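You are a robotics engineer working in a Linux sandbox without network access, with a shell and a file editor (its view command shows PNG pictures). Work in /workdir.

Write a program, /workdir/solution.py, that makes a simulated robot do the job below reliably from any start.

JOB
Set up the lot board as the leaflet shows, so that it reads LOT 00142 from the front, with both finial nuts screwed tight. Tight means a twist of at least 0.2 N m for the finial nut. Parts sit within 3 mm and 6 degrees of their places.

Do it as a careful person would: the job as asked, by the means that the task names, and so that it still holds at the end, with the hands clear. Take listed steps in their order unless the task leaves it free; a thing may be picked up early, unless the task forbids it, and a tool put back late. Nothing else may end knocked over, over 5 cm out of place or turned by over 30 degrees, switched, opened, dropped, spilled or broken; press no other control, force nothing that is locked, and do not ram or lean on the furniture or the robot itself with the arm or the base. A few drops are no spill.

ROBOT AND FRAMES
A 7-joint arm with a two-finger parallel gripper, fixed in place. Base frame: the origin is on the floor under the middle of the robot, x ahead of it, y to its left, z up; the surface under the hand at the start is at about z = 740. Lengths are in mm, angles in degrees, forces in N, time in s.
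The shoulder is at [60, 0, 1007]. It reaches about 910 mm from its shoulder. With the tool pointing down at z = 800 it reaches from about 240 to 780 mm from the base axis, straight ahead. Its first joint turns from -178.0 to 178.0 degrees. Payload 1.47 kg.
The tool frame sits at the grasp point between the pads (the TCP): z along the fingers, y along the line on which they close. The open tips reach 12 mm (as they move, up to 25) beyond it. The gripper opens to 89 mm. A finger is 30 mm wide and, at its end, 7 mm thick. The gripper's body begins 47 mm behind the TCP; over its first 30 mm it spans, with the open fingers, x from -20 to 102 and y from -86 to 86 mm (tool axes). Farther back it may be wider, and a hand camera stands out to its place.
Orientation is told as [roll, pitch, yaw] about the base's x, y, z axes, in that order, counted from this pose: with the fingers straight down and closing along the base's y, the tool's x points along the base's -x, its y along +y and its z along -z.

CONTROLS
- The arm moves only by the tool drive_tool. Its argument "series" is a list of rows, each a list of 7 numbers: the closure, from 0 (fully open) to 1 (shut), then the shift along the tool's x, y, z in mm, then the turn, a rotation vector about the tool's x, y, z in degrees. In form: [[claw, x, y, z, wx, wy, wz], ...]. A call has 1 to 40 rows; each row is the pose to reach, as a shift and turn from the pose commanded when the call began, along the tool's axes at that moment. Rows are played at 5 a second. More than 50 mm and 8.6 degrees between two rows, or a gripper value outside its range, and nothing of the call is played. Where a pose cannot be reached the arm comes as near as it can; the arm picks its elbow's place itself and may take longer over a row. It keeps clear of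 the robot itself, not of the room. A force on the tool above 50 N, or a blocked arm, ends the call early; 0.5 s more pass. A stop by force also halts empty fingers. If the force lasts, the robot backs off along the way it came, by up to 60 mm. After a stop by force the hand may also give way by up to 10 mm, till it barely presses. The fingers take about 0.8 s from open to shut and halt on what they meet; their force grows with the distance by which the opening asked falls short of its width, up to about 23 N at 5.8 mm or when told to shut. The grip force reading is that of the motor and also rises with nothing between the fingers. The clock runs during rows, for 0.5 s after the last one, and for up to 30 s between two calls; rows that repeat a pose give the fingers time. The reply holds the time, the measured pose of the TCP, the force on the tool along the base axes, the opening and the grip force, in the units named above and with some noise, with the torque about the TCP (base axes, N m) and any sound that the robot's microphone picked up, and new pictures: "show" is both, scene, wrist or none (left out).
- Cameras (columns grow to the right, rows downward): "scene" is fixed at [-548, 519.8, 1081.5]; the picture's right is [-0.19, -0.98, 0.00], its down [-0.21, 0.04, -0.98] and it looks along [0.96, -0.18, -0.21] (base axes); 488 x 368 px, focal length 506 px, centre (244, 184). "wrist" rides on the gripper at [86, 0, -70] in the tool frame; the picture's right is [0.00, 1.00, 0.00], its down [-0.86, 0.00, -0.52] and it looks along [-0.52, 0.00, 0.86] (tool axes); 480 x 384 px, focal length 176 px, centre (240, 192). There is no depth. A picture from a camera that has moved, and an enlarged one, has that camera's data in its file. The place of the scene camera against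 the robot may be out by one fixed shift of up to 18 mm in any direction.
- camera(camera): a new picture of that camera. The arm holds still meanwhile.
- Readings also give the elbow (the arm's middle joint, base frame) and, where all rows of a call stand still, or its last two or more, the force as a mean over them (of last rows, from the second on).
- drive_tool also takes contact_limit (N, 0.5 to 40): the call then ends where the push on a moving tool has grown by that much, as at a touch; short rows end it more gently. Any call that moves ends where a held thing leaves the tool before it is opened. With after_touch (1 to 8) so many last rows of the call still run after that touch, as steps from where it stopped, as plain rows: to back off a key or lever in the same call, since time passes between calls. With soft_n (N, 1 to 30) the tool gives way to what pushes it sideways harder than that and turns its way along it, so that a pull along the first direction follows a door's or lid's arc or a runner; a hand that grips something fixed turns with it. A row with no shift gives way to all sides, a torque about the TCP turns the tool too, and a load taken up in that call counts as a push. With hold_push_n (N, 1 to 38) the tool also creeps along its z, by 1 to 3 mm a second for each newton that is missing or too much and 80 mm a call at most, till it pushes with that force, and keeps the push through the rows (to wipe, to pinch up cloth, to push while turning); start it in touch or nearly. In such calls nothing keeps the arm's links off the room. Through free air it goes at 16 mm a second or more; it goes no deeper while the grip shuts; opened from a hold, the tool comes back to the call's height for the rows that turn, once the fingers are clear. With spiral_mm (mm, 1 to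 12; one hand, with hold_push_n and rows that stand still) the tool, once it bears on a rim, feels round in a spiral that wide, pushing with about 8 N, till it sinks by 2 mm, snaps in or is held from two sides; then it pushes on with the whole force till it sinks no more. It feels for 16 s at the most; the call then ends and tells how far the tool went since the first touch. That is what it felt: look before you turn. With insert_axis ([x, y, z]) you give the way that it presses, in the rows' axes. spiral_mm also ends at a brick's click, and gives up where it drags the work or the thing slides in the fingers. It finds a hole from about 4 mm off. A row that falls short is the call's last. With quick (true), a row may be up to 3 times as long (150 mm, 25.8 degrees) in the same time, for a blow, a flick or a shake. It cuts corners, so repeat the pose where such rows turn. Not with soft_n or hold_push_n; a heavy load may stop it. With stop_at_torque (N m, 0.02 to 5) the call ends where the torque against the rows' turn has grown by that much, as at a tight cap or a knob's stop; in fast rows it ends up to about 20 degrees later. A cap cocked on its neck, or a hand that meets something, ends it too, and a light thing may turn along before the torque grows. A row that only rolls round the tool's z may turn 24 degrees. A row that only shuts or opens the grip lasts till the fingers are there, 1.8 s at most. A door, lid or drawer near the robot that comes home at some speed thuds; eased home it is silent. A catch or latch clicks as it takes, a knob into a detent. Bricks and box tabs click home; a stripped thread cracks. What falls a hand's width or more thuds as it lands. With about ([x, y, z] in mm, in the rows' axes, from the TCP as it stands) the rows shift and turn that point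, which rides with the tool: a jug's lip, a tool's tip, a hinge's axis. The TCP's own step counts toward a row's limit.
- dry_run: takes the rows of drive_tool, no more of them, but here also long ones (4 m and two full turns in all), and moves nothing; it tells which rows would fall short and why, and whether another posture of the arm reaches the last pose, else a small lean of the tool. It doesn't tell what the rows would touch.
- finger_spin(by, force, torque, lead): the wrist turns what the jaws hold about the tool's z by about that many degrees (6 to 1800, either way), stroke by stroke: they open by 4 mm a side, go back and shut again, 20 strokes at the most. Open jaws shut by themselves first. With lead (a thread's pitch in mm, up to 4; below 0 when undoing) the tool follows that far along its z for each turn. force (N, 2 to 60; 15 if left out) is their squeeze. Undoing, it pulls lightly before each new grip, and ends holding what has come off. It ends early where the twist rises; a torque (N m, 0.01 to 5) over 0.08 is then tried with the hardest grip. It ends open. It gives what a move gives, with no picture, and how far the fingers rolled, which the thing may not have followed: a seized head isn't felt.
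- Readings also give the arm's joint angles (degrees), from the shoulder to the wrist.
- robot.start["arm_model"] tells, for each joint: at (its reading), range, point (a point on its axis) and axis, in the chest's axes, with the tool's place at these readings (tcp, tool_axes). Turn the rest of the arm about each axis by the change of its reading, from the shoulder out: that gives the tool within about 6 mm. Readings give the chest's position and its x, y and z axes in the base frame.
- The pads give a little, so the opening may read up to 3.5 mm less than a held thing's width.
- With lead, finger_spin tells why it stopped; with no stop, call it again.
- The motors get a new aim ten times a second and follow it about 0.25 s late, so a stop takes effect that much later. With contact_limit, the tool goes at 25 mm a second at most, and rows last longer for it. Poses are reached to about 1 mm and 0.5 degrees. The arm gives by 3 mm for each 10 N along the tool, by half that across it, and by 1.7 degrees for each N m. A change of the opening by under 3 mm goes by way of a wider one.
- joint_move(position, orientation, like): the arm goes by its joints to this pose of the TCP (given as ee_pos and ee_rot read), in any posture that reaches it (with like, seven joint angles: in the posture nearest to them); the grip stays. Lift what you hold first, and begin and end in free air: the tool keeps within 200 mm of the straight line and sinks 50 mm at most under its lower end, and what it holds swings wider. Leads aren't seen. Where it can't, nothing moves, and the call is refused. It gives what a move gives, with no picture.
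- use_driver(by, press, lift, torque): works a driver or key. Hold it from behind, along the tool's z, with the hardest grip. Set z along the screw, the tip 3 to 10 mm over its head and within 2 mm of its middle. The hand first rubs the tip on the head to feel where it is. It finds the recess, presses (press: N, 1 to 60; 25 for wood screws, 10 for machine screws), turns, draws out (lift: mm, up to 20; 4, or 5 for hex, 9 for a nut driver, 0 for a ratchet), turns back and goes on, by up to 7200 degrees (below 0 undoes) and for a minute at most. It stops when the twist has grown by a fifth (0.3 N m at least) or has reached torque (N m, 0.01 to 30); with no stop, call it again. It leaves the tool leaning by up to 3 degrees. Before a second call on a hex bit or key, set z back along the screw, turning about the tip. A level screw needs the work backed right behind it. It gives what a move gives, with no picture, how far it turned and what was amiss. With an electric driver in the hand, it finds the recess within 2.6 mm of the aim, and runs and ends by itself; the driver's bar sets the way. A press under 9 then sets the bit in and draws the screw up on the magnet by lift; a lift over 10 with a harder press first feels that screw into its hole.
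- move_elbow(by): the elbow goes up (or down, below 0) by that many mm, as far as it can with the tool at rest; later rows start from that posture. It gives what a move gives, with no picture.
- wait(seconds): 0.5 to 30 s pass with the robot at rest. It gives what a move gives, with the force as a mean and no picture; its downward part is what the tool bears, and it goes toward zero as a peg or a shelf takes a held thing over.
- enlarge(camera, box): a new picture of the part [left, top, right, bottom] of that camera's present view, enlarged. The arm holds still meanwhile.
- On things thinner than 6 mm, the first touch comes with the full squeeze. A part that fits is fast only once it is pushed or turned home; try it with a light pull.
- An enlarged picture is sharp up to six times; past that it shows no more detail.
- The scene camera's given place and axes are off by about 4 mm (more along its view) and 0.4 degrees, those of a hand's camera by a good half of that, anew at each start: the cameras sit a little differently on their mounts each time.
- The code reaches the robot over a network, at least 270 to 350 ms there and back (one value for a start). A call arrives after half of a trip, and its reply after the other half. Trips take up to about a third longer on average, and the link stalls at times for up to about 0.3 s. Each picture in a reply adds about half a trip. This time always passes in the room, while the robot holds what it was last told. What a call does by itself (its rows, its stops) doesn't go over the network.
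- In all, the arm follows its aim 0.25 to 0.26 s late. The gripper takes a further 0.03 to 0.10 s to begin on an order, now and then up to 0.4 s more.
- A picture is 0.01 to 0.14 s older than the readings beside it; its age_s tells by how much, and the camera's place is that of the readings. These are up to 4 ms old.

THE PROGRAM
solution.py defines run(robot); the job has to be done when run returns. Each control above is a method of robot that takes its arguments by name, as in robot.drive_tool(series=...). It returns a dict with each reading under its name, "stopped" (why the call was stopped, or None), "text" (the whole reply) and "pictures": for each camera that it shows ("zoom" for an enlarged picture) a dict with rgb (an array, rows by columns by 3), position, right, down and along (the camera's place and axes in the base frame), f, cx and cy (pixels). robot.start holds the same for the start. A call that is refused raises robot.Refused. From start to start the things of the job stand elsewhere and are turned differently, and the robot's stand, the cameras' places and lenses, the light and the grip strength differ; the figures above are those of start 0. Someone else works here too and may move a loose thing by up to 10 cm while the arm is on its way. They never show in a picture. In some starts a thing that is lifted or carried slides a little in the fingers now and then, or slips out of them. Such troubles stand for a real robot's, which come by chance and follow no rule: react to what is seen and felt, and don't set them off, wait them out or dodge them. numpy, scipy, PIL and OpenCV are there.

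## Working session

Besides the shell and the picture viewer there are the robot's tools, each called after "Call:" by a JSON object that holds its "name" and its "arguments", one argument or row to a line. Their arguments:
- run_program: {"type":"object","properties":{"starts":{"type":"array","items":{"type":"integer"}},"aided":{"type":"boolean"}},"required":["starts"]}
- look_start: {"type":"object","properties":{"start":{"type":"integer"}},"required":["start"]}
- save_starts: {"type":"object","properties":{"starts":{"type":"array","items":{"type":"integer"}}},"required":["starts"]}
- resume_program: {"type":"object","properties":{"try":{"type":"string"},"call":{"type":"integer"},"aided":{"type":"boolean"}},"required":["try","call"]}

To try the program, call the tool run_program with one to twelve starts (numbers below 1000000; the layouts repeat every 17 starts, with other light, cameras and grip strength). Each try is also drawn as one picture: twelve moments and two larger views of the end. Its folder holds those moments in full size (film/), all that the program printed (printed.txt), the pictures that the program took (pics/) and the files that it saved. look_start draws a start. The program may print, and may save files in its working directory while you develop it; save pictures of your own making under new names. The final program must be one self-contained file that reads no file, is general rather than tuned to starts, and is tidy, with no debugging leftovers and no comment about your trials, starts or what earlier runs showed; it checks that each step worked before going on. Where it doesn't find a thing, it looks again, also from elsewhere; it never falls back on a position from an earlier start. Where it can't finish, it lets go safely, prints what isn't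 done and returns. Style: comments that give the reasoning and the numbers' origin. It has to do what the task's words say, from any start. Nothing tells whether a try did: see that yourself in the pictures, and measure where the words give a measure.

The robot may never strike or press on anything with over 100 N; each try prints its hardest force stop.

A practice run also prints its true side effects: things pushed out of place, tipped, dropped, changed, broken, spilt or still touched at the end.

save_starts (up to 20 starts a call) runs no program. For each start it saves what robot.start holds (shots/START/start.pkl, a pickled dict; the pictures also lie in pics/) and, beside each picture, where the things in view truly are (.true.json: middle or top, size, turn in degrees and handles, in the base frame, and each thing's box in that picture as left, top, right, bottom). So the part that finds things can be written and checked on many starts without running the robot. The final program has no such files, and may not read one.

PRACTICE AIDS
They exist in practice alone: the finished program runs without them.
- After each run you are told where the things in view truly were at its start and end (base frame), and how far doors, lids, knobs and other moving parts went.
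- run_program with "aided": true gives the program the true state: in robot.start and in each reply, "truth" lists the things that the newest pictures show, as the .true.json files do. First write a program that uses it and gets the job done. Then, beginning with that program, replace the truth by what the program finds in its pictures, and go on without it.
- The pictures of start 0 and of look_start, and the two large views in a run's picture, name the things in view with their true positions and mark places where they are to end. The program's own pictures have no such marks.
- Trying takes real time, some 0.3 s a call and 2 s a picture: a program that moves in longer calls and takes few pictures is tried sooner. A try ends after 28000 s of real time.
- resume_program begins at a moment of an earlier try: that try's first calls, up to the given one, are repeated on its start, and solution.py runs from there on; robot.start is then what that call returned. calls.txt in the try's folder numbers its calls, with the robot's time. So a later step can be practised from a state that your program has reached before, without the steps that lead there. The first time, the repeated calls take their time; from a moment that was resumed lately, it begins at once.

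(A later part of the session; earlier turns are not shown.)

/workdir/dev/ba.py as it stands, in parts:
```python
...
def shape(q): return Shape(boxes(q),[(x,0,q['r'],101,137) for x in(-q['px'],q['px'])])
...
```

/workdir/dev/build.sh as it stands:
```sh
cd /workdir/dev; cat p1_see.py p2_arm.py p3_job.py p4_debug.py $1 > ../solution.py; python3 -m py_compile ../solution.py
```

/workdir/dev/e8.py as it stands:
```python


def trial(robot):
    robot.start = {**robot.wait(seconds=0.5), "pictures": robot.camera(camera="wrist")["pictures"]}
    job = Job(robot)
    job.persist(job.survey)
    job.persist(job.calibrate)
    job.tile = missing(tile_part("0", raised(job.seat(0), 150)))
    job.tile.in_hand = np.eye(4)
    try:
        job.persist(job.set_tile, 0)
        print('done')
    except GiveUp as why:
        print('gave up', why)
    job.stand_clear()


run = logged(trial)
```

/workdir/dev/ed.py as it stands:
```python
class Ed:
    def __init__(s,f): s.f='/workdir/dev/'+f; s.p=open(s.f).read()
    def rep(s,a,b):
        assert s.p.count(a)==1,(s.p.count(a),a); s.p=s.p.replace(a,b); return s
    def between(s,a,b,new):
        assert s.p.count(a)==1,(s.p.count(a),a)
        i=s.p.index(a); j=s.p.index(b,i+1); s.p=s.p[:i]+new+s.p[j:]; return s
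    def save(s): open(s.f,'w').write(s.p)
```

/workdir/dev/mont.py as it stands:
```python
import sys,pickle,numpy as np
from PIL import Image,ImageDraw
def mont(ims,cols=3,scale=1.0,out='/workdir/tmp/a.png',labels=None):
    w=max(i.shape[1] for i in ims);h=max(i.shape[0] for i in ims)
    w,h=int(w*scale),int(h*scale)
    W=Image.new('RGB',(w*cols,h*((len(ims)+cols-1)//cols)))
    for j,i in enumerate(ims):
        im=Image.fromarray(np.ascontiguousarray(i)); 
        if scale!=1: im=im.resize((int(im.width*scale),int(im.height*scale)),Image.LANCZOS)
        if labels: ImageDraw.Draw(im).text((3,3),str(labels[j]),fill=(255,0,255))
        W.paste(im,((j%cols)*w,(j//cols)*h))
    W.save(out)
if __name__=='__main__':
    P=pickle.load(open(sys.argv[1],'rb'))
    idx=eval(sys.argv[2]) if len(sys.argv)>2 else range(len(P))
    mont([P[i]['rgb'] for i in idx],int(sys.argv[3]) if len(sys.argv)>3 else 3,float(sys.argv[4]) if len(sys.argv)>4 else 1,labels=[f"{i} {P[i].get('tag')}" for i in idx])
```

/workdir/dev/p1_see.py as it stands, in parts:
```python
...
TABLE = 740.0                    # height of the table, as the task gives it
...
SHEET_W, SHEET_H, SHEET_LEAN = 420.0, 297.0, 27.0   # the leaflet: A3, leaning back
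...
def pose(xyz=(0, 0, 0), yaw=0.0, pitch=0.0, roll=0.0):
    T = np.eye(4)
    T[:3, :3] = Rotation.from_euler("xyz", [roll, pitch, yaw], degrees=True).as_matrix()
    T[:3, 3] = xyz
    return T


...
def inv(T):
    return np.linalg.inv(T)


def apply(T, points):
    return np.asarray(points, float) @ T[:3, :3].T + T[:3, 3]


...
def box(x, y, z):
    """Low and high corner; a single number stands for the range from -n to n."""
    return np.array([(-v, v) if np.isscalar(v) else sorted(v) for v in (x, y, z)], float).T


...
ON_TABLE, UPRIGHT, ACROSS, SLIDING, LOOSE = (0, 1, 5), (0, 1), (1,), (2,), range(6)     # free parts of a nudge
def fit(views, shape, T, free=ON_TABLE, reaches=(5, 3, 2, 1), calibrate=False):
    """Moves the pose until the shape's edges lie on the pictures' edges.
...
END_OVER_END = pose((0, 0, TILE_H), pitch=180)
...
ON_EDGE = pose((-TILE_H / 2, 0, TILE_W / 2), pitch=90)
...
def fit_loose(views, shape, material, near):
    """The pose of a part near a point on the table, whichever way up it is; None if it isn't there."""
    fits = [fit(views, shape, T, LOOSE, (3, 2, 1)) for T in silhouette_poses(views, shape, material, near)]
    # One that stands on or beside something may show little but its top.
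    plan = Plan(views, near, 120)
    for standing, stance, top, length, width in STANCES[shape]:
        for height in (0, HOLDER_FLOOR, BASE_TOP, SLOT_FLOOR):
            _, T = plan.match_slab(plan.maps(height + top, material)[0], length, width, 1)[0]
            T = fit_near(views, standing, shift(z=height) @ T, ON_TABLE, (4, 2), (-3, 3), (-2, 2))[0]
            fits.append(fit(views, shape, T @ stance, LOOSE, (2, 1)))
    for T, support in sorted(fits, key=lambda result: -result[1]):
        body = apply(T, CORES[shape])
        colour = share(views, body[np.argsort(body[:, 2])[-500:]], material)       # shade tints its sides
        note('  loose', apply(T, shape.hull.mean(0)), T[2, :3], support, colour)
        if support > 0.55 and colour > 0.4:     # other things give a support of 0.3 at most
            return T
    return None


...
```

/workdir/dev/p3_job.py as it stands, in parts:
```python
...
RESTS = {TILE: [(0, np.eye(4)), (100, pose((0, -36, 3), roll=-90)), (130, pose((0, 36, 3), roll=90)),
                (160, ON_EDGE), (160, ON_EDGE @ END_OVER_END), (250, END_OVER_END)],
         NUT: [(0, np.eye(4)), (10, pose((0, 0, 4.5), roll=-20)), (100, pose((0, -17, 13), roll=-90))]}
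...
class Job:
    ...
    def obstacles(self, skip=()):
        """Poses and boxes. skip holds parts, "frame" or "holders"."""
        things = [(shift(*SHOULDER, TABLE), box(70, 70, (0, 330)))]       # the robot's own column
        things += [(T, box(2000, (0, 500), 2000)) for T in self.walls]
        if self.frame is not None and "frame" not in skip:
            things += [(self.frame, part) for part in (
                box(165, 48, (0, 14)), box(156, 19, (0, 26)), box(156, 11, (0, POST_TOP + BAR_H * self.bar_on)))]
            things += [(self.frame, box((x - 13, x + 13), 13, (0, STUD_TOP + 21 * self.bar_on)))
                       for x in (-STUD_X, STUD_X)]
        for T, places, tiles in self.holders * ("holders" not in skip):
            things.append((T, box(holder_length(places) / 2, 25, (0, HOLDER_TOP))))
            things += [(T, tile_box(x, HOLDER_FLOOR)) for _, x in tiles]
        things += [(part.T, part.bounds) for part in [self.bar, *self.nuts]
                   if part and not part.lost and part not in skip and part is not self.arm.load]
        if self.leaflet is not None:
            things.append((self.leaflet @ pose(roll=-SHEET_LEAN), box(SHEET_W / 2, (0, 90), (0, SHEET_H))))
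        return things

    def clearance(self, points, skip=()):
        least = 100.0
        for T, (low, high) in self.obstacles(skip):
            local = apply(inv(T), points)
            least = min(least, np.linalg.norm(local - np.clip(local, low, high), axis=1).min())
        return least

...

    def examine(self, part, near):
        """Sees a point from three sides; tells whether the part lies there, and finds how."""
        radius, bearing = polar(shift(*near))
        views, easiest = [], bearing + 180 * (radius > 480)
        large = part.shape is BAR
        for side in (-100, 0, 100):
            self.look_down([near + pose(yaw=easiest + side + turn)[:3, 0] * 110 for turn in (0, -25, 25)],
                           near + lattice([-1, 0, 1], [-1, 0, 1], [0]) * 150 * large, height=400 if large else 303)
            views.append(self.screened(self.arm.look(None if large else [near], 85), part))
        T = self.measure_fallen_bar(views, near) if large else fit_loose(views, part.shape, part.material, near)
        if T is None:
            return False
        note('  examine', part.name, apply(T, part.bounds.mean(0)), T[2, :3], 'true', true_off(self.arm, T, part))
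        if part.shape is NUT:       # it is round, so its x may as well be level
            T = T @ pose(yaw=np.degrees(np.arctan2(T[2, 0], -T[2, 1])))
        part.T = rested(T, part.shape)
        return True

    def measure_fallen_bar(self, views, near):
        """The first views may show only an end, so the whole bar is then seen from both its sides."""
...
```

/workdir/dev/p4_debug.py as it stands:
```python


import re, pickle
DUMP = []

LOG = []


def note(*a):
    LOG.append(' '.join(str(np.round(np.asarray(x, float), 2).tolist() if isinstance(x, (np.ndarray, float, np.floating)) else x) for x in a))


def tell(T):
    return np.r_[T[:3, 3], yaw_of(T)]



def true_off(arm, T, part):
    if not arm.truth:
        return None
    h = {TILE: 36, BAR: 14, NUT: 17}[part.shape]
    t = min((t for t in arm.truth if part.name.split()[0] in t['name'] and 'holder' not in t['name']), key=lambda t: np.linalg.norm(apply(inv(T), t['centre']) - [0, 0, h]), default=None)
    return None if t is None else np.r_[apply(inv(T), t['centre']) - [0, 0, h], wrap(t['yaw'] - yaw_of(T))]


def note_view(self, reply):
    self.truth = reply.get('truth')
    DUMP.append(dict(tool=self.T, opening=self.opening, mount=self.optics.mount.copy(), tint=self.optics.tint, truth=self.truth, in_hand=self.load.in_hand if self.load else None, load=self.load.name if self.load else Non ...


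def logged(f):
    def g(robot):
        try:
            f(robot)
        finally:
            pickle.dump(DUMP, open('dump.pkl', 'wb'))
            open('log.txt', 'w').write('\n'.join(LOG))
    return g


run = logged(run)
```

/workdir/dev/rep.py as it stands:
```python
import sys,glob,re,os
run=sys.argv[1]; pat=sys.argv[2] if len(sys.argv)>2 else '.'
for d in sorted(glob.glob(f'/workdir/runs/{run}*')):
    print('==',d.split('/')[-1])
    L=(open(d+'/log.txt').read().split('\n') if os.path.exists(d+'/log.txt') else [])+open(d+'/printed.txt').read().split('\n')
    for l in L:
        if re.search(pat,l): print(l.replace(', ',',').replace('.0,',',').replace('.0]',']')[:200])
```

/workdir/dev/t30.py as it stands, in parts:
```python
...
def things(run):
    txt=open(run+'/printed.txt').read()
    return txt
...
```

View /workdir/tmp/a.png

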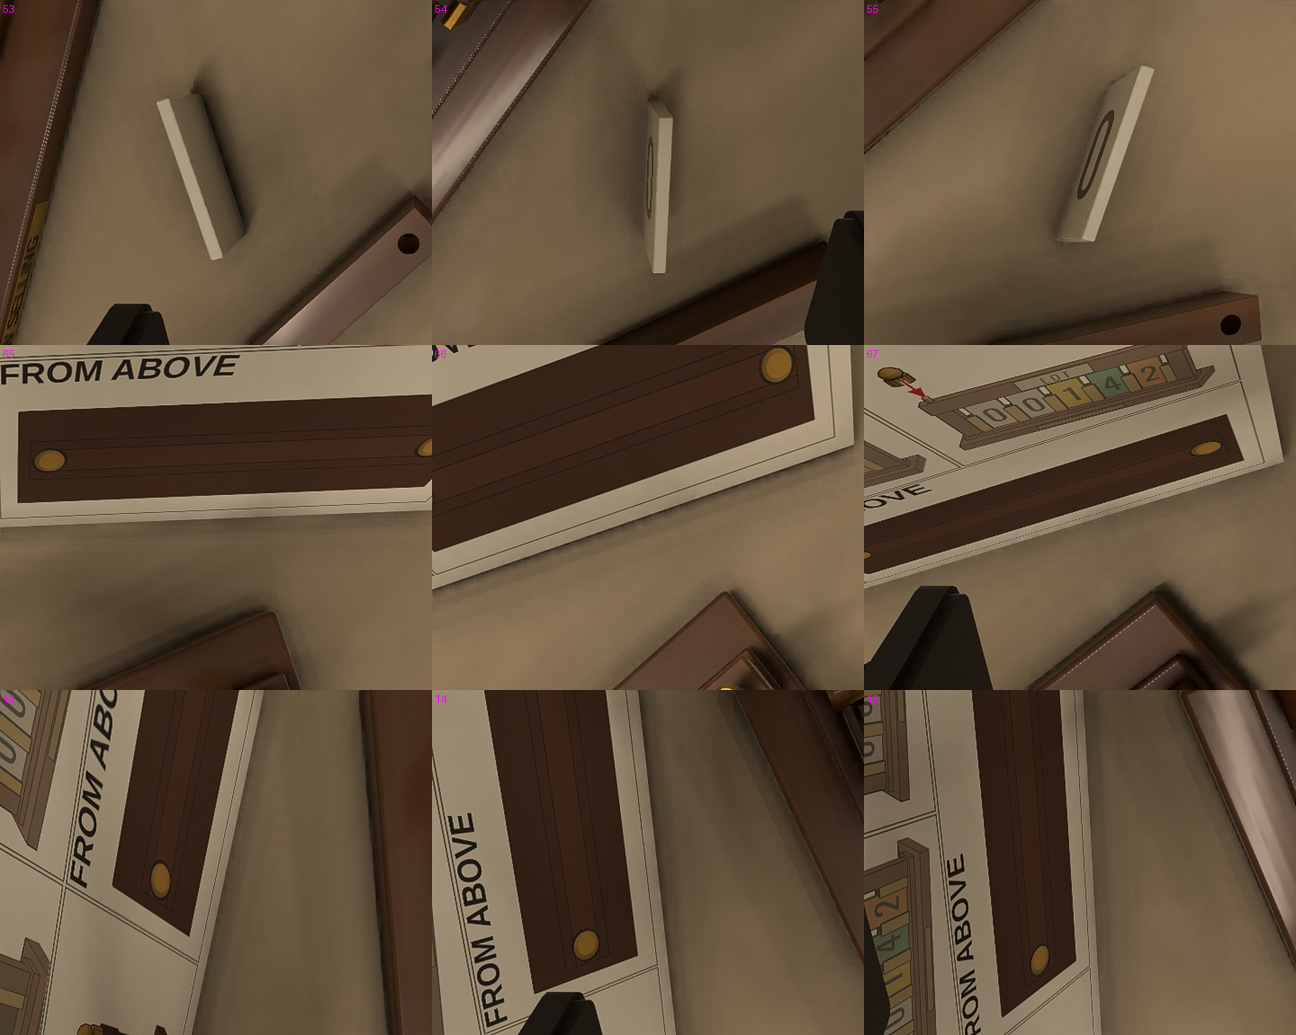

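```bash
cd /workdir/dev && python3 - <<'EOF'
from ed import Ed
e=Ed('p1_see.py')
e.rep('''    """The pose of a part near a point on the table, whichever way up it is; None if it isn't there."""
    fits = [fit(views, shape, T, LOOSE''','''    """The poses, best first, in which a part may lie near a point on the table, whichever way up."""
    fits = [fit(views, shape, T, LOOSE''')
e.rep('''        if support > 0.55 and colour > 0.4:     # other things give a support of 0.3 at most
            return T
    return None
''','''        if support > 0.55 and colour > 0.4:     # most other things give a support under 0.45
            yield T
''')
e.save()
e=Ed('p3_job.py')
e.rep('''(160, ON_EDGE), (160, ON_EDGE @ END_OVER_END), (250''','''(300, ON_EDGE), (300, ON_EDGE @ END_OVER_END), (400''')
e.rep('''            things.append((self.leaflet @ pose(roll=-SHEET_LEAN), box(SHEET_W / 2, (0, 90), (0, SHEET_H))))
        return things
''','''            things.append((self.leaflet @ pose(roll=-SHEET_LEAN), box(SHEET_W / 2, (0, 90), (0, SHEET_H))))
        return things
''')
e.rep('''    def examine(self, part, near):''','''    def could_lie(self, part, T):
        """Whether a part would rest on something there. The leaflet's margins can pass for a white tile."""
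        hull = apply(T, part.shape.hull)
        if self.leaflet is not None:
            x, y, _ = apply(inv(self.leaflet @ pose(roll=-SHEET_LEAN)), hull.mean(0))
            if abs(x) < SHEET_W / 2 + 10 and y > -5:
                return False
        return min(hull[:, 2].min() - TABLE, self.clearance(hull, [part])) < 8

    def examine(self, part, near):''')
e.rep('''        T = self.measure_fallen_bar(views, near) if large else fit_loose(views, part.shape, part.material, near)
''','''        if large:
            T = self.measure_fallen_bar(views, near)
        else:
            T = next((T for T in fit_loose(views, part.shape, part.material, near) if self.could_lie(part, T)), None)
''')
e.save()
EOF
sh build.sh e8.py
```

```text
(no output)
```

Call:
{"name": "resume_program", "arguments": {
  "try": "048_start151",
  "call": 39
}}

```text
start 151: the program ran to its end; ended at 571 s after 195 calls; force stops 0; side effects: none; picture: runs/051_start151/film.png
truly, at the start (base frame, mm): lot board frame middle [440.0, 326.0, 809.0], turned -36.0 degrees; number zero tile middle [179.0, 481.0, 782.0], turned -28.0 degrees; number zero tile middle [727.0, -2.0, 782.0], turned -37.0 degrees; number one tile middle [593.0, 100.0, 782.0], turned -37.0 degrees; number four tile middle [129.0, 507.0, 782.0], turned -28.0 degrees; number two tile middle [637.0, 66.0, 782.0], turned -37.0 degrees; header bar middle [334.0, 209.0, 754.0], turned -62.0 degrees; finial nut middle [138.0, 321.0, 757.0], turned 149.0 degrees; finial nut middle [447.0, 31.0, 757.0], turned 165.0 degrees; number nine tile middle [682.0, 32.0, 782.0], turned -37.0 degrees; tile holder middle [660.0, 49.0, 752.0], turned -37.0 degrees
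truly, at the end (base frame, mm): lot board frame middle [440.0, 326.0, 809.0], turned -36.0 degrees; number zero tile middle [179.0, 481.0, 782.0], turned -28.0 degrees; number zero tile middle [359.0, 384.0, 800.0], turned -36.0 degrees; number one tile middle [593.0, 100.0, 782.0], turned -37.0 degrees; number four tile middle [129.0, 507.0, 782.0], turned -28.0 degrees; number two tile middle [637.0, 66.0, 782.0], turned -37.0 degrees; header bar middle [334.0, 209.0, 754.0], turned -62.0 degrees; finial nut middle [138.0, 321.0, 757.0], turned 149.0 degrees; finial nut middle [447.0, 31.0, 757.0], turned 165.0 degrees
Trying again: the tile 0 wasn't between the fingers.
done
```

```bash
cd /workdir; python3 dev/rep.py 051_start151 'DROP|TROUBLE|examine|patches|measure|face|tip|joints|gripped' | cut -c1-220 | head -70
```

```text
== 051_start151
  measure tile 0 [363.92,381.26,764,-35.89] 0.81 0.0 [5.59,-0,-0] true None
  patches [388,409,492]
  examine tile 0 [383.32,405.95,775.82] [-1,-0,0] true None
  face [0.28,0.59]
  tip 287.6 3 72.0 leans [15.02,15.02] roll -2.57 -79.03 end [406.96,513.88,769.52,-45] 559.57 1.89
  gripped 72.0 [-0.14,-0.04,0.08,0.21,-0.1,0.02] [0.1,-0.7,0.7]
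  joints [69.2,36,-21.7,93.2,12.4,68.7,-10.5] true None
  joints [68.5,46.6,-10.8,83.3,-7.8,55.2,-69.5] [0.27,0.39,0.26,0.3,0.1,-0] 72.0 [0.9,0.3,0.5]
  examine tile 0 [419.09,502.64,759.62] [-1,-0,0] true None
  face [0.78,0.43]
  tip 280.69 4 6.0 leans [0.81,0.81] roll 9.8 23.89 end [445.27,170.69,772.5,-180] 345.62 0.27
  gripped 5.9 [0.19,0.34,-0.4,-0,-0.3,-0.05] [0.3,0.2,0.4]
  joints [50.2,38.2,5.3,91,-4.1,51.3,12.2] true None
  joints [33.4,12.4,-9.1,139,4.1,28.9,21.1] [0.33,0.09,0.3,0,-0.1,0.2] 5.9 [0.8,-0.4,-0.9]
  examine tile 0 [451.64,171.21,760.12] [-1,0,0] true None
  face [0.97,0.52]
  tip -9.4 1 6.0 leans [30.01,60] roll 23.16 70.6 end [403.94,502.25,788.25,165] 506.3 3.48
  gripped 6.1 [-0.28,0.47,0.3,0.05,-0.2,-0.26] [0.4,1,-0.3]
  joints [28.9,29.4,-12.2,104.8,14.8,76.3,9.3] true None
  joints [75.3,45.3,-2.7,95.6,-69.8,64.7,136.1] [0.35,-0.17,0.3,0.05,0,0.2] 6.1 [0.6,0.2,-0.1]
  examine tile 0 [487.82,548.13,764.86] [-1,-0.04,-0.05] true None
  face [0.15,0.11,0.58,0.57]
  tip 297.24 4 72.0 leans [30.01,30.01] roll 21.57 92.18 end [343.77,537.74,786.82,150] 549.56 3.68
  gripped 0.0 [0.29,-0.23,-0.32,-0.16,-0.1,0.1] [0.5,0,0.3]
TROUBLE the tile 0 wasn't between the fingers [474.8,540.6,792.1,-149.25] 464.2
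  patches [650,283,1228] [421,512,644]
  examine tile 0 [425.27,496.95,775.57] [-0,0,1] true None
  face [1.08,0.7]
  measure tile 0 [425.52,497.14,740,-13.81] 1.0 1.0 [0.2,0.25,-0] true None
  gripped 5.9 [0.28,-0.03,-0.3,0.1,0.1,0.39] [-0.7,-0.8,-0.8]
```

```bash
cd /workdir/dev && python3 - <<'EOF'
from ed import Ed
e=Ed('p3_job.py')
e.rep('''        if self.leaflet is not None:
            x, y, _ = apply(inv(self.leaflet @ pose(roll=-SHEET_LEAN)), hull.mean(0))
            if abs(x) < SHEET_W / 2 + 10 and y > -5:
''','''        if self.leaflet is not None and part.material == "0":
            x, y, _ = apply(inv(self.leaflet @ pose(roll=-SHEET_LEAN)), hull.mean(0))
            if abs(x) < SHEET_W / 2 + 20 and y > -20:       # its ends are known to some 15 mm
''')
e.save()
EOF
cat e5.py; python3 - <<'EOF'
import numpy as np
y=np.array([0.839,0.545]); d=np.array([487.82,548.13])-[575.58,404.29]; print(d@y, (d@y)*np.cos(np.radians(27))-24.9*np.sin(np.radians(27)))
EOF
grep survey ../runs/051_start151/log.txt
```

```text
# practice harness: picks a part and lets go of it in mid-carry, again and again
_rng = np.random.default_rng()


def drop(self, spot):
    arm, part = self.arm, self.arm.load
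    goal = self.frame @ spot @ inv(part.in_hand)
    up = at_height(arm.T, self.safe_height(arm.T))
    arm.free_line(up)
    path = arm.swing_path(at_height(goal, self.safe_height(goal)))
    k = max(1, int(_rng.uniform(0.3, 1.0) * len(path)))
    if k > 3:
        arm.follow(path[:k - 3])
    rest = [within_reach(T) for T in path[max(0, k - 3):k + 3]]
    wide = 1 - (arm.opening + 8) / FULL_OPENING
    rows = [[float(1 if i < 2 else wide), *map(float, six_of(inv(arm.T) @ T))] for i, T in enumerate(rest)]
    arm.ask(self.robot.drive_tool, series=rows)
    arm.claw, arm.load = wide, None
    part.T, part.lost = arm.T @ part.in_hand, True
    note('FORCED', part.name, k, len(path), tell(part.T), arm.reply['time_s'])


def trial(robot):
    job = Job(robot)
    job.persist(job.survey)
    job.persist(job.calibrate)
    slot = 1 + int(robot.start['ee_pos'][0]) % 4
    try:
        for k in range(slot if KIND == 'tile' else 0):
            job.persist(job.set_tile, k)
        for n in range(ROUNDS + 1):
            if KIND == 'nut':
                x = STUD_X * (-1) ** n
                spot = pose((x, 0, POST_TOP + BAR_H), 180 * (x < 0))
                job.bar_on = True
                job.nut = job.nut or job.nuts[0]
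                job.persist(job.fetch_nut, x, spot)
            elif KIND == 'bar':
                spot = shift(z=POST_TOP)
                job.persist(job.fetch_bar, spot)
            else:
                spot = shift(slot_x(slot), 0, SLOT_FLOOR)
                job.persist(job.fetch_tile, slot)
            note('HELD', job.arm.reply['time_s'])
            if n < ROUNDS and job.arm.load:
                drop(job, spot)
        if KIND == 'tile':
            job.persist(job.set_tile, slot)
        print('all rounds done')
    except GiveUp as why:
        print('gave up in round', n, why)
    job.stand_clear()


run = logged(trial)
KIND, ROUNDS = 'tile', 3


def persist(self, step, *args):
    for _ in range(4):
        try:
            if self.arm.load and self.arm.load.lost:
                self.put_back()
            return step(*args)
        except Trouble as why:
            note('TROUBLE', why, tell(self.arm.T), self.arm.reply['time_s'])
    raise GiveUp("three times")


Job.persist = persist
4.76215999999995 -7.061247814285879
survey 3 frame [444.71, 327.23, 740.0, -36.05] bar [338.02, 211.15, 740.0, 118.06] nuts [452.58, 29.29, 740.0, -0.0] [140.58, 323.29, 740.0, -0.0] leaflet [575.58, 404.29, 740.0, -57.0]
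```

```bash
cd /workdir/dev && sed -i "s/^KIND, ROUNDS = .*/KIND, ROUNDS = 'nut', 3/" e5.py && sh build.sh e5.py
```

```text
(no output)
```

Call:
{"name": "run_program", "arguments": {
  "starts": [72,73,75,84]
}}

```text
start 72: the program ran to its end; ended at 450 s after 186 calls; force stops 0; side effects: lb finial was dropped, not set down; picture: runs/052_start72/film.png
truly, at the start (base frame, mm): lot board frame middle [465.0, 274.0, 809.0], turned -46.0 degrees; number zero tile middle [300.0, 553.0, 782.0], turned -56.0 degrees; number zero tile middle [754.0, -49.0, 782.0], turned -34.0 degrees; number one tile middle [615.0, 46.0, 782.0], turned -34.0 degrees; number four tile middle [269.0, 599.0, 782.0], turned -56.0 degrees; number two tile middle [662.0, 15.0, 782.0], turned -34.0 degrees; header bar middle [388.0, 155.0, 754.0], turned 153.0 degrees; finial nut middle [186.0, 375.0, 757.0], turned 150.0 degrees; finial nut middle [500.0, -49.0, 757.0], turned 170.0 degrees; number seven tile middle [332.0, 506.0, 782.0], turned -56.0 degrees; leaflet middle [589.0, 386.0, 873.0], turned -46.0 degrees; tile holder middle [300.0, 553.0, 752.0], turned -56.0 degrees
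truly, at the end (base frame, mm): lot board frame middle [465.0, 274.0, 809.0], turned -46.0 degrees; number zero tile middle [300.0, 553.0, 782.0], turned -56.0 degrees; number zero tile middle [754.0, -49.0, 782.0], turned -34.0 degrees; number one tile middle [615.0, 46.0, 782.0], turned -34.0 degrees; number four tile middle [269.0, 599.0, 782.0], turned -56.0 degrees; number two tile middle [662.0, 15.0, 782.0], turned -34.0 degrees; header bar middle [388.0, 155.0, 754.0], turned 153.0 degrees; finial nut middle [186.0, 375.0, 757.0], turned 150.0 degrees; finial nut middle [529.0, 297.0, 760.0], turned -53.0 degrees
gave up in round 3 the finial nut has fallen where it can't be gripped

start 73: the program ran to its end; ended at 258 s after 120 calls; force stops 0; side effects: lb finial on the floor; picture: runs/052_start73/film.png
truly, at the start (base frame, mm): lot board frame middle [419.0, 316.0, 809.0], turned 141.0 degrees; number zero tile middle [206.0, 569.0, 782.0], turned -25.0 degrees; number zero tile middle [738.0, 41.0, 782.0], turned -35.0 degrees; number one tile middle [601.0, 139.0, 782.0], turned -35.0 degrees; number four tile middle [155.0, 592.0, 782.0], turned -25.0 degrees; number two tile middle [647.0, 106.0, 782.0], turned -35.0 degrees; header bar middle [544.0, 377.0, 754.0], turned -45.0 degrees; finial nut middle [347.0, 220.0, 757.0], turned -157.0 degrees; finial nut middle [479.0, 106.0, 757.0], turned -156.0 degrees; number seven tile middle [256.0, 545.0, 782.0], turned -25.0 degrees; tile holder middle [206.0, 569.0, 752.0], turned -25.0 degrees; leaflet middle [590.0, 567.0, 873.0], turned -36.0 degrees
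truly, at the end (base frame, mm): lot board frame middle [419.0, 316.0, 809.0], turned 141.0 degrees; number zero tile middle [206.0, 569.0, 782.0], turned -25.0 degrees; number zero tile middle [738.0, 41.0, 782.0], turned -35.0 degrees; number one tile middle [601.0, 139.0, 782.0], turned -35.0 degrees; number four tile middle [155.0, 592.0, 782.0], turned -25.0 degrees; number two tile middle [647.0, 106.0, 782.0], turned -35.0 degrees; header bar middle [544.0, 377.0, 754.0], turned -45.0 degrees; finial nut middle [479.0, 106.0, 757.0], turned -156.0 degrees
gave up in round 1 three times

start 75: the program ran to its end; ended at 325 s after 150 calls; force stops 0; side effects: lb finial on the floor; picture: runs/052_start75/film.png
truly, at the start (base frame, mm): lot board frame middle [334.0, 440.0, 809.0], turned -58.0 degrees; number zero tile middle [65.0, 629.0, 782.0], turned -13.0 degrees; number zero tile middle [537.0, 93.0, 782.0], turned -55.0 degrees; number one tile middle [439.0, 229.0, 782.0], turned -55.0 degrees; number four tile middle [11.0, 642.0, 782.0], turned -13.0 degrees; number two tile middle [472.0, 184.0, 782.0], turned -55.0 degrees; header bar middle [207.0, 403.0, 754.0], turned 133.0 degrees; finial nut middle [-1.0, 466.0, 757.0], turned -65.0 degrees; finial nut middle [337.0, 221.0, 757.0], turned 43.0 degrees; number seven tile middle [120.0, 616.0, 782.0], turned -13.0 degrees; tile holder middle [65.0, 629.0, 752.0], turned -13.0 degrees
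truly, at the end (base frame, mm): lot board frame middle [334.0, 440.0, 809.0], turned -58.0 degrees; number zero tile middle [65.0, 629.0, 782.0], turned -13.0 degrees; number zero tile middle [537.0, 93.0, 782.0], turned -55.0 degrees; number one tile middle [439.0, 229.0, 782.0], turned -55.0 degrees; number four tile middle [11.0, 642.0, 782.0], turned -13.0 degrees; number two tile middle [472.0, 184.0, 782.0], turned -55.0 degrees; header bar middle [207.0, 403.0, 754.0], turned 133.0 degrees; finial nut middle [-1.0, 466.0, 757.0], turned -65.0 degrees
gave up in round 1 three times

start 84: the program ran to its end; ended at 496 s after 199 calls; force stops 0; side effects: lb finial was dropped, not set down; picture: runs/052_start84/film.png
truly, at the start (base frame, mm): lot board frame middle [355.0, 469.0, 809.0], turned 132.0 degrees; number zero tile middle [172.0, 674.0, 782.0], turned -53.0 degrees; number zero tile middle [703.0, 216.0, 782.0], turned -15.0 degrees; number one tile middle [541.0, 260.0, 782.0], turned -15.0 degrees; number four tile middle [139.0, 719.0, 782.0], turned -53.0 degrees; number two tile middle [595.0, 245.0, 782.0], turned -15.0 degrees; header bar middle [267.0, 367.0, 754.0], turned -48.0 degrees; finial nut middle [97.0, 528.0, 757.0], turned 120.0 degrees; finial nut middle [482.0, 304.0, 757.0], turned 135.0 degrees; number nine tile middle [649.0, 231.0, 782.0], turned -15.0 degrees; tile holder middle [622.0, 238.0, 752.0], turned -15.0 degrees
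truly, at the end (base frame, mm): lot board frame middle [355.0, 469.0, 809.0], turned 132.0 degrees; number zero tile middle [172.0, 674.0, 782.0], turned -53.0 degrees; number zero tile middle [703.0, 216.0, 782.0], turned -15.0 degrees; number one tile middle [541.0, 260.0, 782.0], turned -15.0 degrees; number four tile middle [139.0, 719.0, 782.0], turned -53.0 degrees; number two tile middle [595.0, 245.0, 782.0], turned -15.0 degrees; header bar middle [267.0, 367.0, 754.0], turned -48.0 degrees; finial nut middle [97.0, 528.0, 757.0], turned 120.0 degrees; finial nut middle [371.0, 597.0, 757.0], turned 124.0 degrees
all rounds done
```

```bash
cd /workdir && for s in 72 73 75; do python3 dev/rep.py 052_start$s 'FORCED|DROP|TROUBLE|examine|patches|tip|HELD' | cut -c1-200 | head -24; done; grep survey runs/052_start72/log.txt
```

```text
== 052_start72
HELD 115.5
FORCED finial nut 12 31 [544.88,46.58,937.1,-115.9] 122.3
  patches [573,110,684]
  patches [576,108,732]
  examine finial nut [571.85,109.81,752.46] [0.32,0.93,-0.16] true None
  tip 155.8 1 26.0 leans [14.83,9.48] roll -45.07 -52.95 end [245.66,438.54,774.2,-60] 377.28 1.98
  patches [238,444,720]
  examine finial nut [239.37,443.55,752.7] [-0.35,0.92,-0.16] true None
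  tip 20.08 3 26.0 leans [45.01,34.04] roll 128.92 -88.57 end [285.33,413.78,772.36,-30] 419.86 9.35
  patches [295,409,436]
  examine finial nut [296.95,406.95,756.52] [-0.02,-0,1] true None
HELD 357.8
FORCED finial nut 22 46 [332.29,383.51,934.8,-137.7] 366.6
  patches [312,396,416]
  examine finial nut [312.76,396.41,756.38] [0.02,-0,1] true None
HELD 415.2
FORCED finial nut 9 14 [556.71,188.24,935.77,-45.05] 421.4
  patches [527,297,344]
  examine finial nut [526.68,293.73,756.86] [0.24,0.04,0.97] true None
== 052_start73
HELD 109.6
FORCED finial nut 5 8 [308.51,406.6,935.8,140.6] 114.9
  patches
  patches
  patches
  patches
  patches
  patches
  patches
  patches
  patches
TROUBLE the finial nut isn't to be seen [508.4,150.6,1045.5,119.87] 150.2
  patches
  patches
  patches
  patches
  patches
  patches
  patches
  patches
  patches
TROUBLE the finial nut isn't to be seen [495,140.5,1046.3,134.68] 184.8
  patches
== 052_start75
HELD 107.6
FORCED finial nut 6 7 [408.21,319.97,935.3,-58.5] 112.7
  patches [445,215,252]
  patches
  patches
  patches
  patches
  patches
  patches
  patches
  patches
TROUBLE the finial nut isn't to be seen [129.2,456.7,1047.8,-29.81] 167.3
  patches [438,214,468]
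  patches
  patches
  patches
  patches
  patches
  patches
  patches
  patches
TROUBLE the finial nut isn't to be seen [119,445.9,1046.1,-44.66] 213.4
  patches [440,212,480]
survey 4 frame [463.69, 272.31, 740.0, -45.46] bar [395.54, 148.74, 740.0, 152.97] nuts [497.9, -48.75, 740.0, -0.0] [185.9, 371.25, 740.0, -0.0] leaflet [521.9, 314.25, 740.0, -45.0]
```

View /workdir/runs/052_start72/film.png

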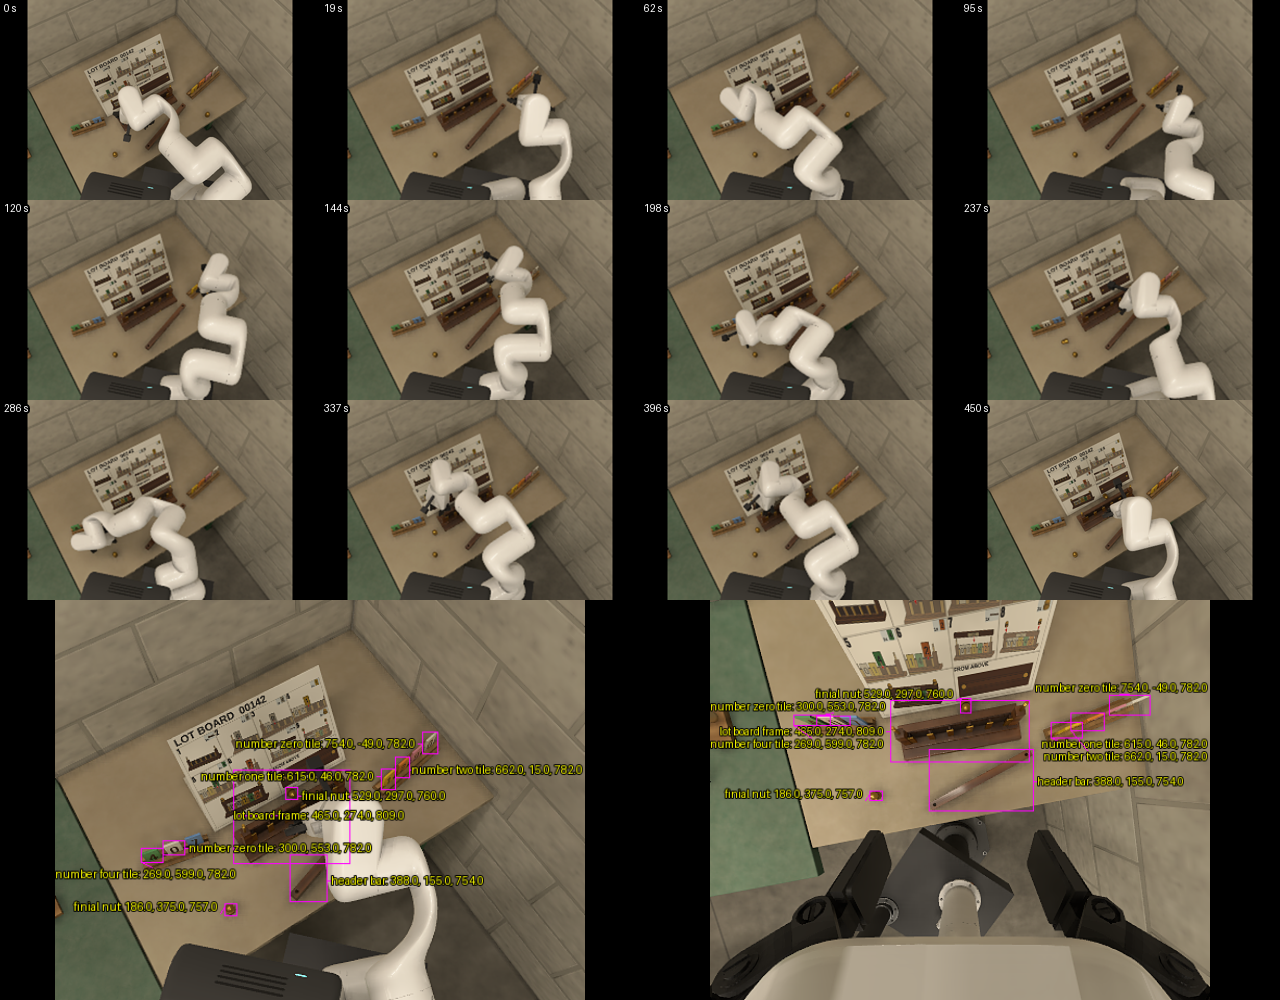

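```bash
cd /workdir/dev && sed -i "s/^KIND, ROUNDS = .*/KIND, ROUNDS = 'tile', 2/" e5.py && sh build.sh e5.py
```

```text
(no output)
```

Call:
{"name": "run_program", "arguments": {
  "starts": [74,77,80,83,86,88]
}}

```text
start 74: the program ran to its end; ended at 623 s after 289 calls; force stops 0; side effects: none; picture: runs/053_start74/film.png
truly, at the start (base frame, mm): lot board frame middle [427.0, -126.0, 809.0], turned -93.0 degrees; number zero tile middle [459.0, 162.0, 782.0], turned -72.0 degrees; number zero tile middle [479.0, -551.0, 782.0], turned -114.0 degrees; number one tile middle [548.0, -397.0, 782.0], turned -114.0 degrees; number four tile middle [442.0, 216.0, 782.0], turned -72.0 degrees; number two tile middle [525.0, -448.0, 782.0], turned -114.0 degrees; header bar middle [264.0, -286.0, 754.0], turned -98.0 degrees; finial nut middle [321.0, 51.0, 757.0], turned 93.0 degrees; finial nut middle [357.0, -402.0, 757.0], turned 60.0 degrees; number nine tile middle [502.0, -500.0, 782.0], turned -114.0 degrees
truly, at the end (base frame, mm): lot board frame middle [427.0, -126.0, 809.0], turned -93.0 degrees; number zero tile middle [430.0, -76.0, 800.0], turned -93.0 degrees; number zero tile middle [433.0, -26.0, 800.0], turned -93.0 degrees; number one tile middle [427.0, -125.0, 800.0], turned -93.0 degrees; number four tile middle [374.0, -221.0, 759.0], turned 100.0 degrees; number two tile middle [525.0, -449.0, 782.0], turned -114.0 degrees; header bar middle [264.0, -286.0, 754.0], turned -98.0 degrees; finial nut middle [321.0, 51.0, 757.0], turned 93.0 degrees; finial nut middle [357.0, -402.0, 757.0], turned 60.0 degrees
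gave up in round 1 three times

start 77: the program ran to its end; ended at 662 s after 297 calls; force stops 0; side effects: none; picture: runs/053_start77/film.png
truly, at the start (base frame, mm): lot board frame middle [457.0, 414.0, 809.0], turned -41.0 degrees; number zero tile middle [193.0, 584.0, 782.0], turned -42.0 degrees; number zero tile middle [694.0, 100.0, 782.0], turned -64.0 degrees; number one tile middle [620.0, 251.0, 782.0], turned -64.0 degrees; number four tile middle [151.0, 622.0, 782.0], turned -42.0 degrees; number two tile middle [645.0, 200.0, 782.0], turned -64.0 degrees; header bar middle [341.0, 268.0, 754.0], turned -39.0 degrees; finial nut middle [246.0, 442.0, 757.0], turned 154.0 degrees; finial nut middle [489.0, 113.0, 757.0], turned 61.0 degrees; number nine tile middle [670.0, 150.0, 782.0], turned -64.0 degrees; tile holder middle [657.0, 175.0, 752.0], turned -64.0 degrees
truly, at the end (base frame, mm): lot board frame middle [457.0, 414.0, 809.0], turned -41.0 degrees; number zero tile middle [420.0, 447.0, 800.0], turned -40.0 degrees; number zero tile middle [382.0, 479.0, 800.0], turned -41.0 degrees; number one tile middle [457.0, 414.0, 800.0], turned -41.0 degrees; number four tile middle [496.0, 382.0, 800.0], turned -40.0 degrees; number two tile middle [533.0, 349.0, 800.0], turned -41.0 degrees; header bar middle [341.0, 268.0, 754.0], turned -39.0 degrees; finial nut middle [246.0, 442.0, 757.0], turned 154.0 degrees; finial nut middle [489.0, 113.0, 757.0], turned 61.0 degrees
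all rounds done

start 80: the program ran to its end; ended at 725 s after 321 calls; force stops 0; side effects: none; picture: runs/053_start80/film.png
truly, at the start (base frame, mm): lot board frame middle [408.0, 355.0, 809.0], turned -41.0 degrees; number zero tile middle [225.0, 579.0, 782.0], turned -35.0 degrees; number zero tile middle [690.0, 94.0, 782.0], turned -50.0 degrees; number one tile middle [582.0, 222.0, 782.0], turned -50.0 degrees; number four tile middle [179.0, 611.0, 782.0], turned -35.0 degrees; number two tile middle [618.0, 179.0, 782.0], turned -50.0 degrees; header bar middle [387.0, 216.0, 754.0], turned -43.0 degrees; finial nut middle [156.0, 458.0, 757.0], turned 59.0 degrees; finial nut middle [587.0, 102.0, 757.0], turned 132.0 degrees; number nine tile middle [654.0, 136.0, 782.0], turned -50.0 degrees; tile holder middle [636.0, 158.0, 752.0], turned -50.0 degrees; leaflet middle [652.0, 429.0, 873.0], turned -29.0 degrees
truly, at the end (base frame, mm): lot board frame middle [408.0, 355.0, 809.0], turned -41.0 degrees; number zero tile middle [310.0, 409.0, 790.0], turned -30.0 degrees; number zero tile middle [333.0, 420.0, 800.0], turned -40.0 degrees; number one tile middle [582.0, 222.0, 782.0], turned -50.0 degrees; number four tile middle [179.0, 611.0, 782.0], turned -35.0 degrees; number two tile middle [618.0, 179.0, 782.0], turned -50.0 degrees; header bar middle [387.0, 216.0, 754.0], turned -43.0 degrees; finial nut middle [156.0, 458.0, 757.0], turned 59.0 degrees; finial nut middle [587.0, 102.0, 757.0], turned 132.0 degrees
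gave up in round 2 three times

start 83: the program ran to its end; ended at 698 s after 304 calls; force stops 0; side effects: none; picture: runs/053_start83/film.png
truly, at the start (base frame, mm): lot board frame middle [440.0, 326.0, 809.0], turned -36.0 degrees; number zero tile middle [179.0, 481.0, 782.0], turned -28.0 degrees; number zero tile middle [727.0, -2.0, 782.0], turned -37.0 degrees; number one tile middle [593.0, 100.0, 782.0], turned -37.0 degrees; number four tile middle [129.0, 507.0, 782.0], turned -28.0 degrees; number two tile middle [637.0, 66.0, 782.0], turned -37.0 degrees; header bar middle [334.0, 209.0, 754.0], turned -62.0 degrees; finial nut middle [138.0, 321.0, 757.0], turned 149.0 degrees; finial nut middle [447.0, 31.0, 757.0], turned 165.0 degrees; number seven tile middle [229.0, 455.0, 782.0], turned -28.0 degrees; tile holder middle [179.0, 481.0, 752.0], turned -28.0 degrees
truly, at the end (base frame, mm): lot board frame middle [440.0, 326.0, 809.0], turned -36.0 degrees; number zero tile middle [399.0, 355.0, 800.0], turned -36.0 degrees; number zero tile middle [358.0, 384.0, 800.0], turned -35.0 degrees; number one tile middle [440.0, 326.0, 800.0], turned -36.0 degrees; number four tile middle [129.0, 507.0, 782.0], turned -27.0 degrees; number two tile middle [637.0, 66.0, 782.0], turned -37.0 degrees; header bar middle [334.0, 209.0, 754.0], turned -62.0 degrees; finial nut middle [138.0, 321.0, 757.0], turned 149.0 degrees; finial nut middle [447.0, 31.0, 757.0], turned 165.0 degrees
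all rounds done

start 86: the program ran to its end; ended at 423 s after 192 calls; force stops 0; side effects: none; picture: runs/053_start86/film.png
truly, at the start (base frame, mm): lot board frame middle [386.0, 422.0, 809.0], turned 157.0 degrees; number zero tile middle [161.0, 600.0, 782.0], turned -7.0 degrees; number zero tile middle [671.0, 118.0, 782.0], turned -73.0 degrees; number one tile middle [623.0, 279.0, 782.0], turned -73.0 degrees; number four tile middle [106.0, 607.0, 782.0], turned -7.0 degrees; number two tile middle [639.0, 225.0, 782.0], turned -73.0 degrees; header bar middle [390.0, 121.0, 754.0], turned -47.0 degrees; finial nut middle [148.0, 450.0, 757.0], turned 75.0 degrees; finial nut middle [447.0, 188.0, 757.0], turned 158.0 degrees; number seven tile middle [217.0, 593.0, 782.0], turned -7.0 degrees; tile holder middle [161.0, 600.0, 752.0], turned -7.0 degrees
truly, at the end (base frame, mm): lot board frame middle [386.0, 422.0, 809.0], turned 157.0 degrees; number zero tile middle [432.0, 402.0, 800.0], turned 157.0 degrees; number zero tile middle [478.0, 382.0, 800.0], turned 157.0 degrees; number one tile middle [386.0, 422.0, 800.0], turned 157.0 degrees; number four tile middle [340.0, 442.0, 800.0], turned 157.0 degrees; number two tile middle [548.0, 410.0, 757.0], turned 160.0 degrees; header bar middle [390.0, 121.0, 754.0], turned -47.0 degrees; finial nut middle [148.0, 450.0, 757.0], turned 75.0 degrees; finial nut middle [447.0, 188.0, 757.0], turned 158.0 degrees
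gave up in round 1 the tile 2 has fallen where it can't be gripped

start 88: the program ran to its end; ended at 674 s after 299 calls; force stops 0; side effects: none; picture: runs/053_start88/film.png
truly, at the start (base frame, mm): lot board frame middle [356.0, 376.0, 809.0], turned -41.0 degrees; number zero tile middle [291.0, 623.0, 782.0], turned -49.0 degrees; number zero tile middle [657.0, 129.0, 782.0], turned -26.0 degrees; number one tile middle [505.0, 202.0, 782.0], turned -26.0 degrees; number four tile middle [255.0, 666.0, 782.0], turned -49.0 degrees; number two tile middle [556.0, 178.0, 782.0], turned -26.0 degrees; header bar middle [276.0, 279.0, 754.0], turned -52.0 degrees; finial nut middle [111.0, 414.0, 757.0], turned 115.0 degrees; finial nut middle [470.0, 90.0, 757.0], turned 137.0 degrees; number nine tile middle [606.0, 154.0, 782.0], turned -26.0 degrees; tile holder middle [581.0, 166.0, 752.0], turned -26.0 degrees
truly, at the end (base frame, mm): lot board frame middle [356.0, 376.0, 809.0], turned -41.0 degrees; number zero tile middle [318.0, 409.0, 800.0], turned -41.0 degrees; number zero tile middle [281.0, 441.0, 800.0], turned -41.0 degrees; number one tile middle [180.0, 589.0, 776.0], turned -45.0 degrees; number four tile middle [255.0, 666.0, 782.0], turned -49.0 degrees; number two tile middle [556.0, 178.0, 782.0], turned -26.0 degrees; header bar middle [276.0, 279.0, 754.0], turned -52.0 degrees; finial nut middle [111.0, 414.0, 757.0], turned 115.0 degrees; finial nut middle [470.0, 90.0, 757.0], turned 137.0 degrees
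gave up in round 1 three times
```

```bash
cd /workdir && for s in 74 80 86 88; do python3 dev/rep.py 053_start$s 'FORCED|DROP|TROUBLE|examine|patches.\[|tip|HELD|face' | cut -c1-170 | awk '/FORCED/{f=1} f' | head -32; echo; done; python3 - <<'EOF'
from PIL import Image
import glob,numpy as np,sys
sys.path.insert(0,'/workdir/dev')
from mont import mont
ims=[]
for s in (74,80,86,88):
    im=Image.open(f'/workdir/runs/053_start{s}/film.png').convert('RGB'); ims.append(np.array(im.crop((640,600,1280,1000))))
mont(ims,2,1.2,labels=[74,80,86,88])
EOF
```

```text
FORCED tile 4 15 16 [424.09,-175.96,914,-93.5] 341.5
  patches [371,-224,2860]
  patches [373,-223,3052]
  patches [368,-229,3056]
  patches [347,-204,416]
  patches [376,-218,3256]
  patches [370,-235,3352]
TROUBLE the tile 4 isn't to be seen [525.8,236.6,1049.1,149.93] 421.6
  patches [371,-224,2860]
  patches [372,-224,3068]
  patches [369,-231,3156]
  patches [376,-218,3236]
  patches [371,-234,3260]
TROUBLE the tile 4 isn't to be seen [519.7,222.1,1045.3,164.88] 488.5
  patches [371,-224,2936]
  patches [372,-224,3100]
  patches [368,-230,3192]
  patches [376,-218,3268]
  patches [369,-236,3432]
  patches [383,-223,1076]
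TROUBLE the tile 4 isn't to be seen [519.4,190.6,1046.8,-165.04] 553.2
  patches [371,-224,2912]
  patches [373,-224,3124]
  patches [369,-231,3164]
  patches [376,-218,3276]
  patches [369,-236,3412]
  patches [381,-221,1340]
TROUBLE the tile 4 isn't to be seen [520.6,191.4,1045.1,-164.99] 617.5

FORCED tile 0 6 10 [367.29,392.27,914.6,-41.7] 174.3
  patches [502,583,688] [309,502,492]
  examine tile 0 [321.6,475.54,790.83] [-0,0,1] true None
  face [1.09,0.64]
  tip -17.71 1 40.0 leans [15.02,15.02] roll 9.96 0.43 end [159.32,382.08,790.82,-105] 387.59 0.0
  examine tile 0 [155.73,369.02,776.16] [-0,0.01,1] true None
  face [0.86,0.5]
HELD 304.7
FORCED tile 0 6 9 [369.68,387.28,917.4,-41.5] 310.0
  patches [299,411,1220] [502,582,704]
  patches [309,408,904]
  patches [504,578,1500] [293,405,404]
  patches [297,418,976]
  patches [315,403,720]
TROUBLE the tile 0 isn't to be seen [476.9,102.5,1047.8,-150.03] 414.8
  patches [299,412,1248] [500,579,724]
  patches [310,407,916]
  patches [505,579,1404] [293,405,388]
  patches [298,418,976]
  patches [316,403,788]
TROUBLE the tile 0 isn't to be seen [477.6,102.2,1045.8,-150.39] 514.3
  patches [299,412,1248] [501,581,712]
  patches [310,407,908]
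  patches [505,580,1416] [293,405,400]
  patches [298,416,880]
  patches [315,403,732]
TROUBLE the tile 0 isn't to be seen [476.4,102.5,1045.3,-150.3] 617.3
  patches [299,412,1232] [499,578,740]
  patches [309,407,924]
  patches [505,580,1428] [294,405,412]
  patches [297,418,984]
  patches [316,403,812]

FORCED tile 2 12 29 [474.26,387.39,912.6,-142.4] 396.2
  patches [554,415,2212] [643,246,988]
  examine tile 2 [548.21,408.95,756.52] [-0.01,0.91,0.42] true None
  face [0.35,0.01,0.03]

FORCED tile 1 4 9 [381.34,358.07,913.79,-39.89] 237.7
  patches [468,174,2912]
  examine tile 1 [466.86,177.39,745.51] [0.16,0.99,-0.02] true None
  face [0.4,1.06,0.35]
  tip 246.97 5 72.0 leans [15.05,5.89] roll 146.27 18.08 end [499.27,23.64,762.44,165] 388.28 72.42
DROP 294.5 [460.6,168.8,773.4,56.21]
TROUBLE the tile 1 slipped out of the fingers [460.6,168.8,773.4,56.21] 294.5
  examine tile 1 [469.41,176.41,745.21] [-0.18,0.98,0.01] true None
  face [0.9,0.37,0.35]
  tip 178.84 7 72.0 leans [15.05,25.16] roll 146.43 -16.13 end [594.63,294.77,763.91,-135] 443.68 0.41
  examine tile 1 [589.05,286.84,743.03] [0.03,1,-0.02] true None
  face [0.35,0.3,0.94]
  tip 3.46 1 40.0 leans [30.01,60] roll 71.33 67.27 end [131.63,527.72,799.88,-165] 422.56 3.2
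  examine tile 1 [191.55,543.01,742.64] [0.02,1,0.02] true None
  face [0.35,0.12,0.56]
  tip 165.25 12 40.0 leans [0.81,0.81] roll 63.41 131.23 end [555.53,98.4,764.95,60] 429.24 6.22
  examine tile 1 [546.35,82.46,742] [0.05,1,0.01] true None
  face [0.35,0.28,0.76]
  tip 10.5 1 40.0 leans [30.01,60] roll 130.42 34.89 end [161.58,569.83,769.87,-135] 381.84 1.05
  examine tile 1 [180.78,588.95,775.98] [0,-0,1] true None
  face [0.49,0.31]
TROUBLE the tile 1 isn't where it was [224.8,548.8,948.2,-43.77] 634.7
  examine tile 1 [181.2,589.15,774.73] [-0.01,-0.01,1] true None
  face [0.46,0.2]
TROUBLE the tile 1 isn't where it was [222.7,547.4,950.6,-44.71] 651.3
  examine tile 1 [180.77,589.22,774.73] [0.01,-0,1] true None
  face [0.45,0.2]
TROUBLE the tile 1 isn't where it was [224.8,548.3,949.4,-44.64] 668.1
```

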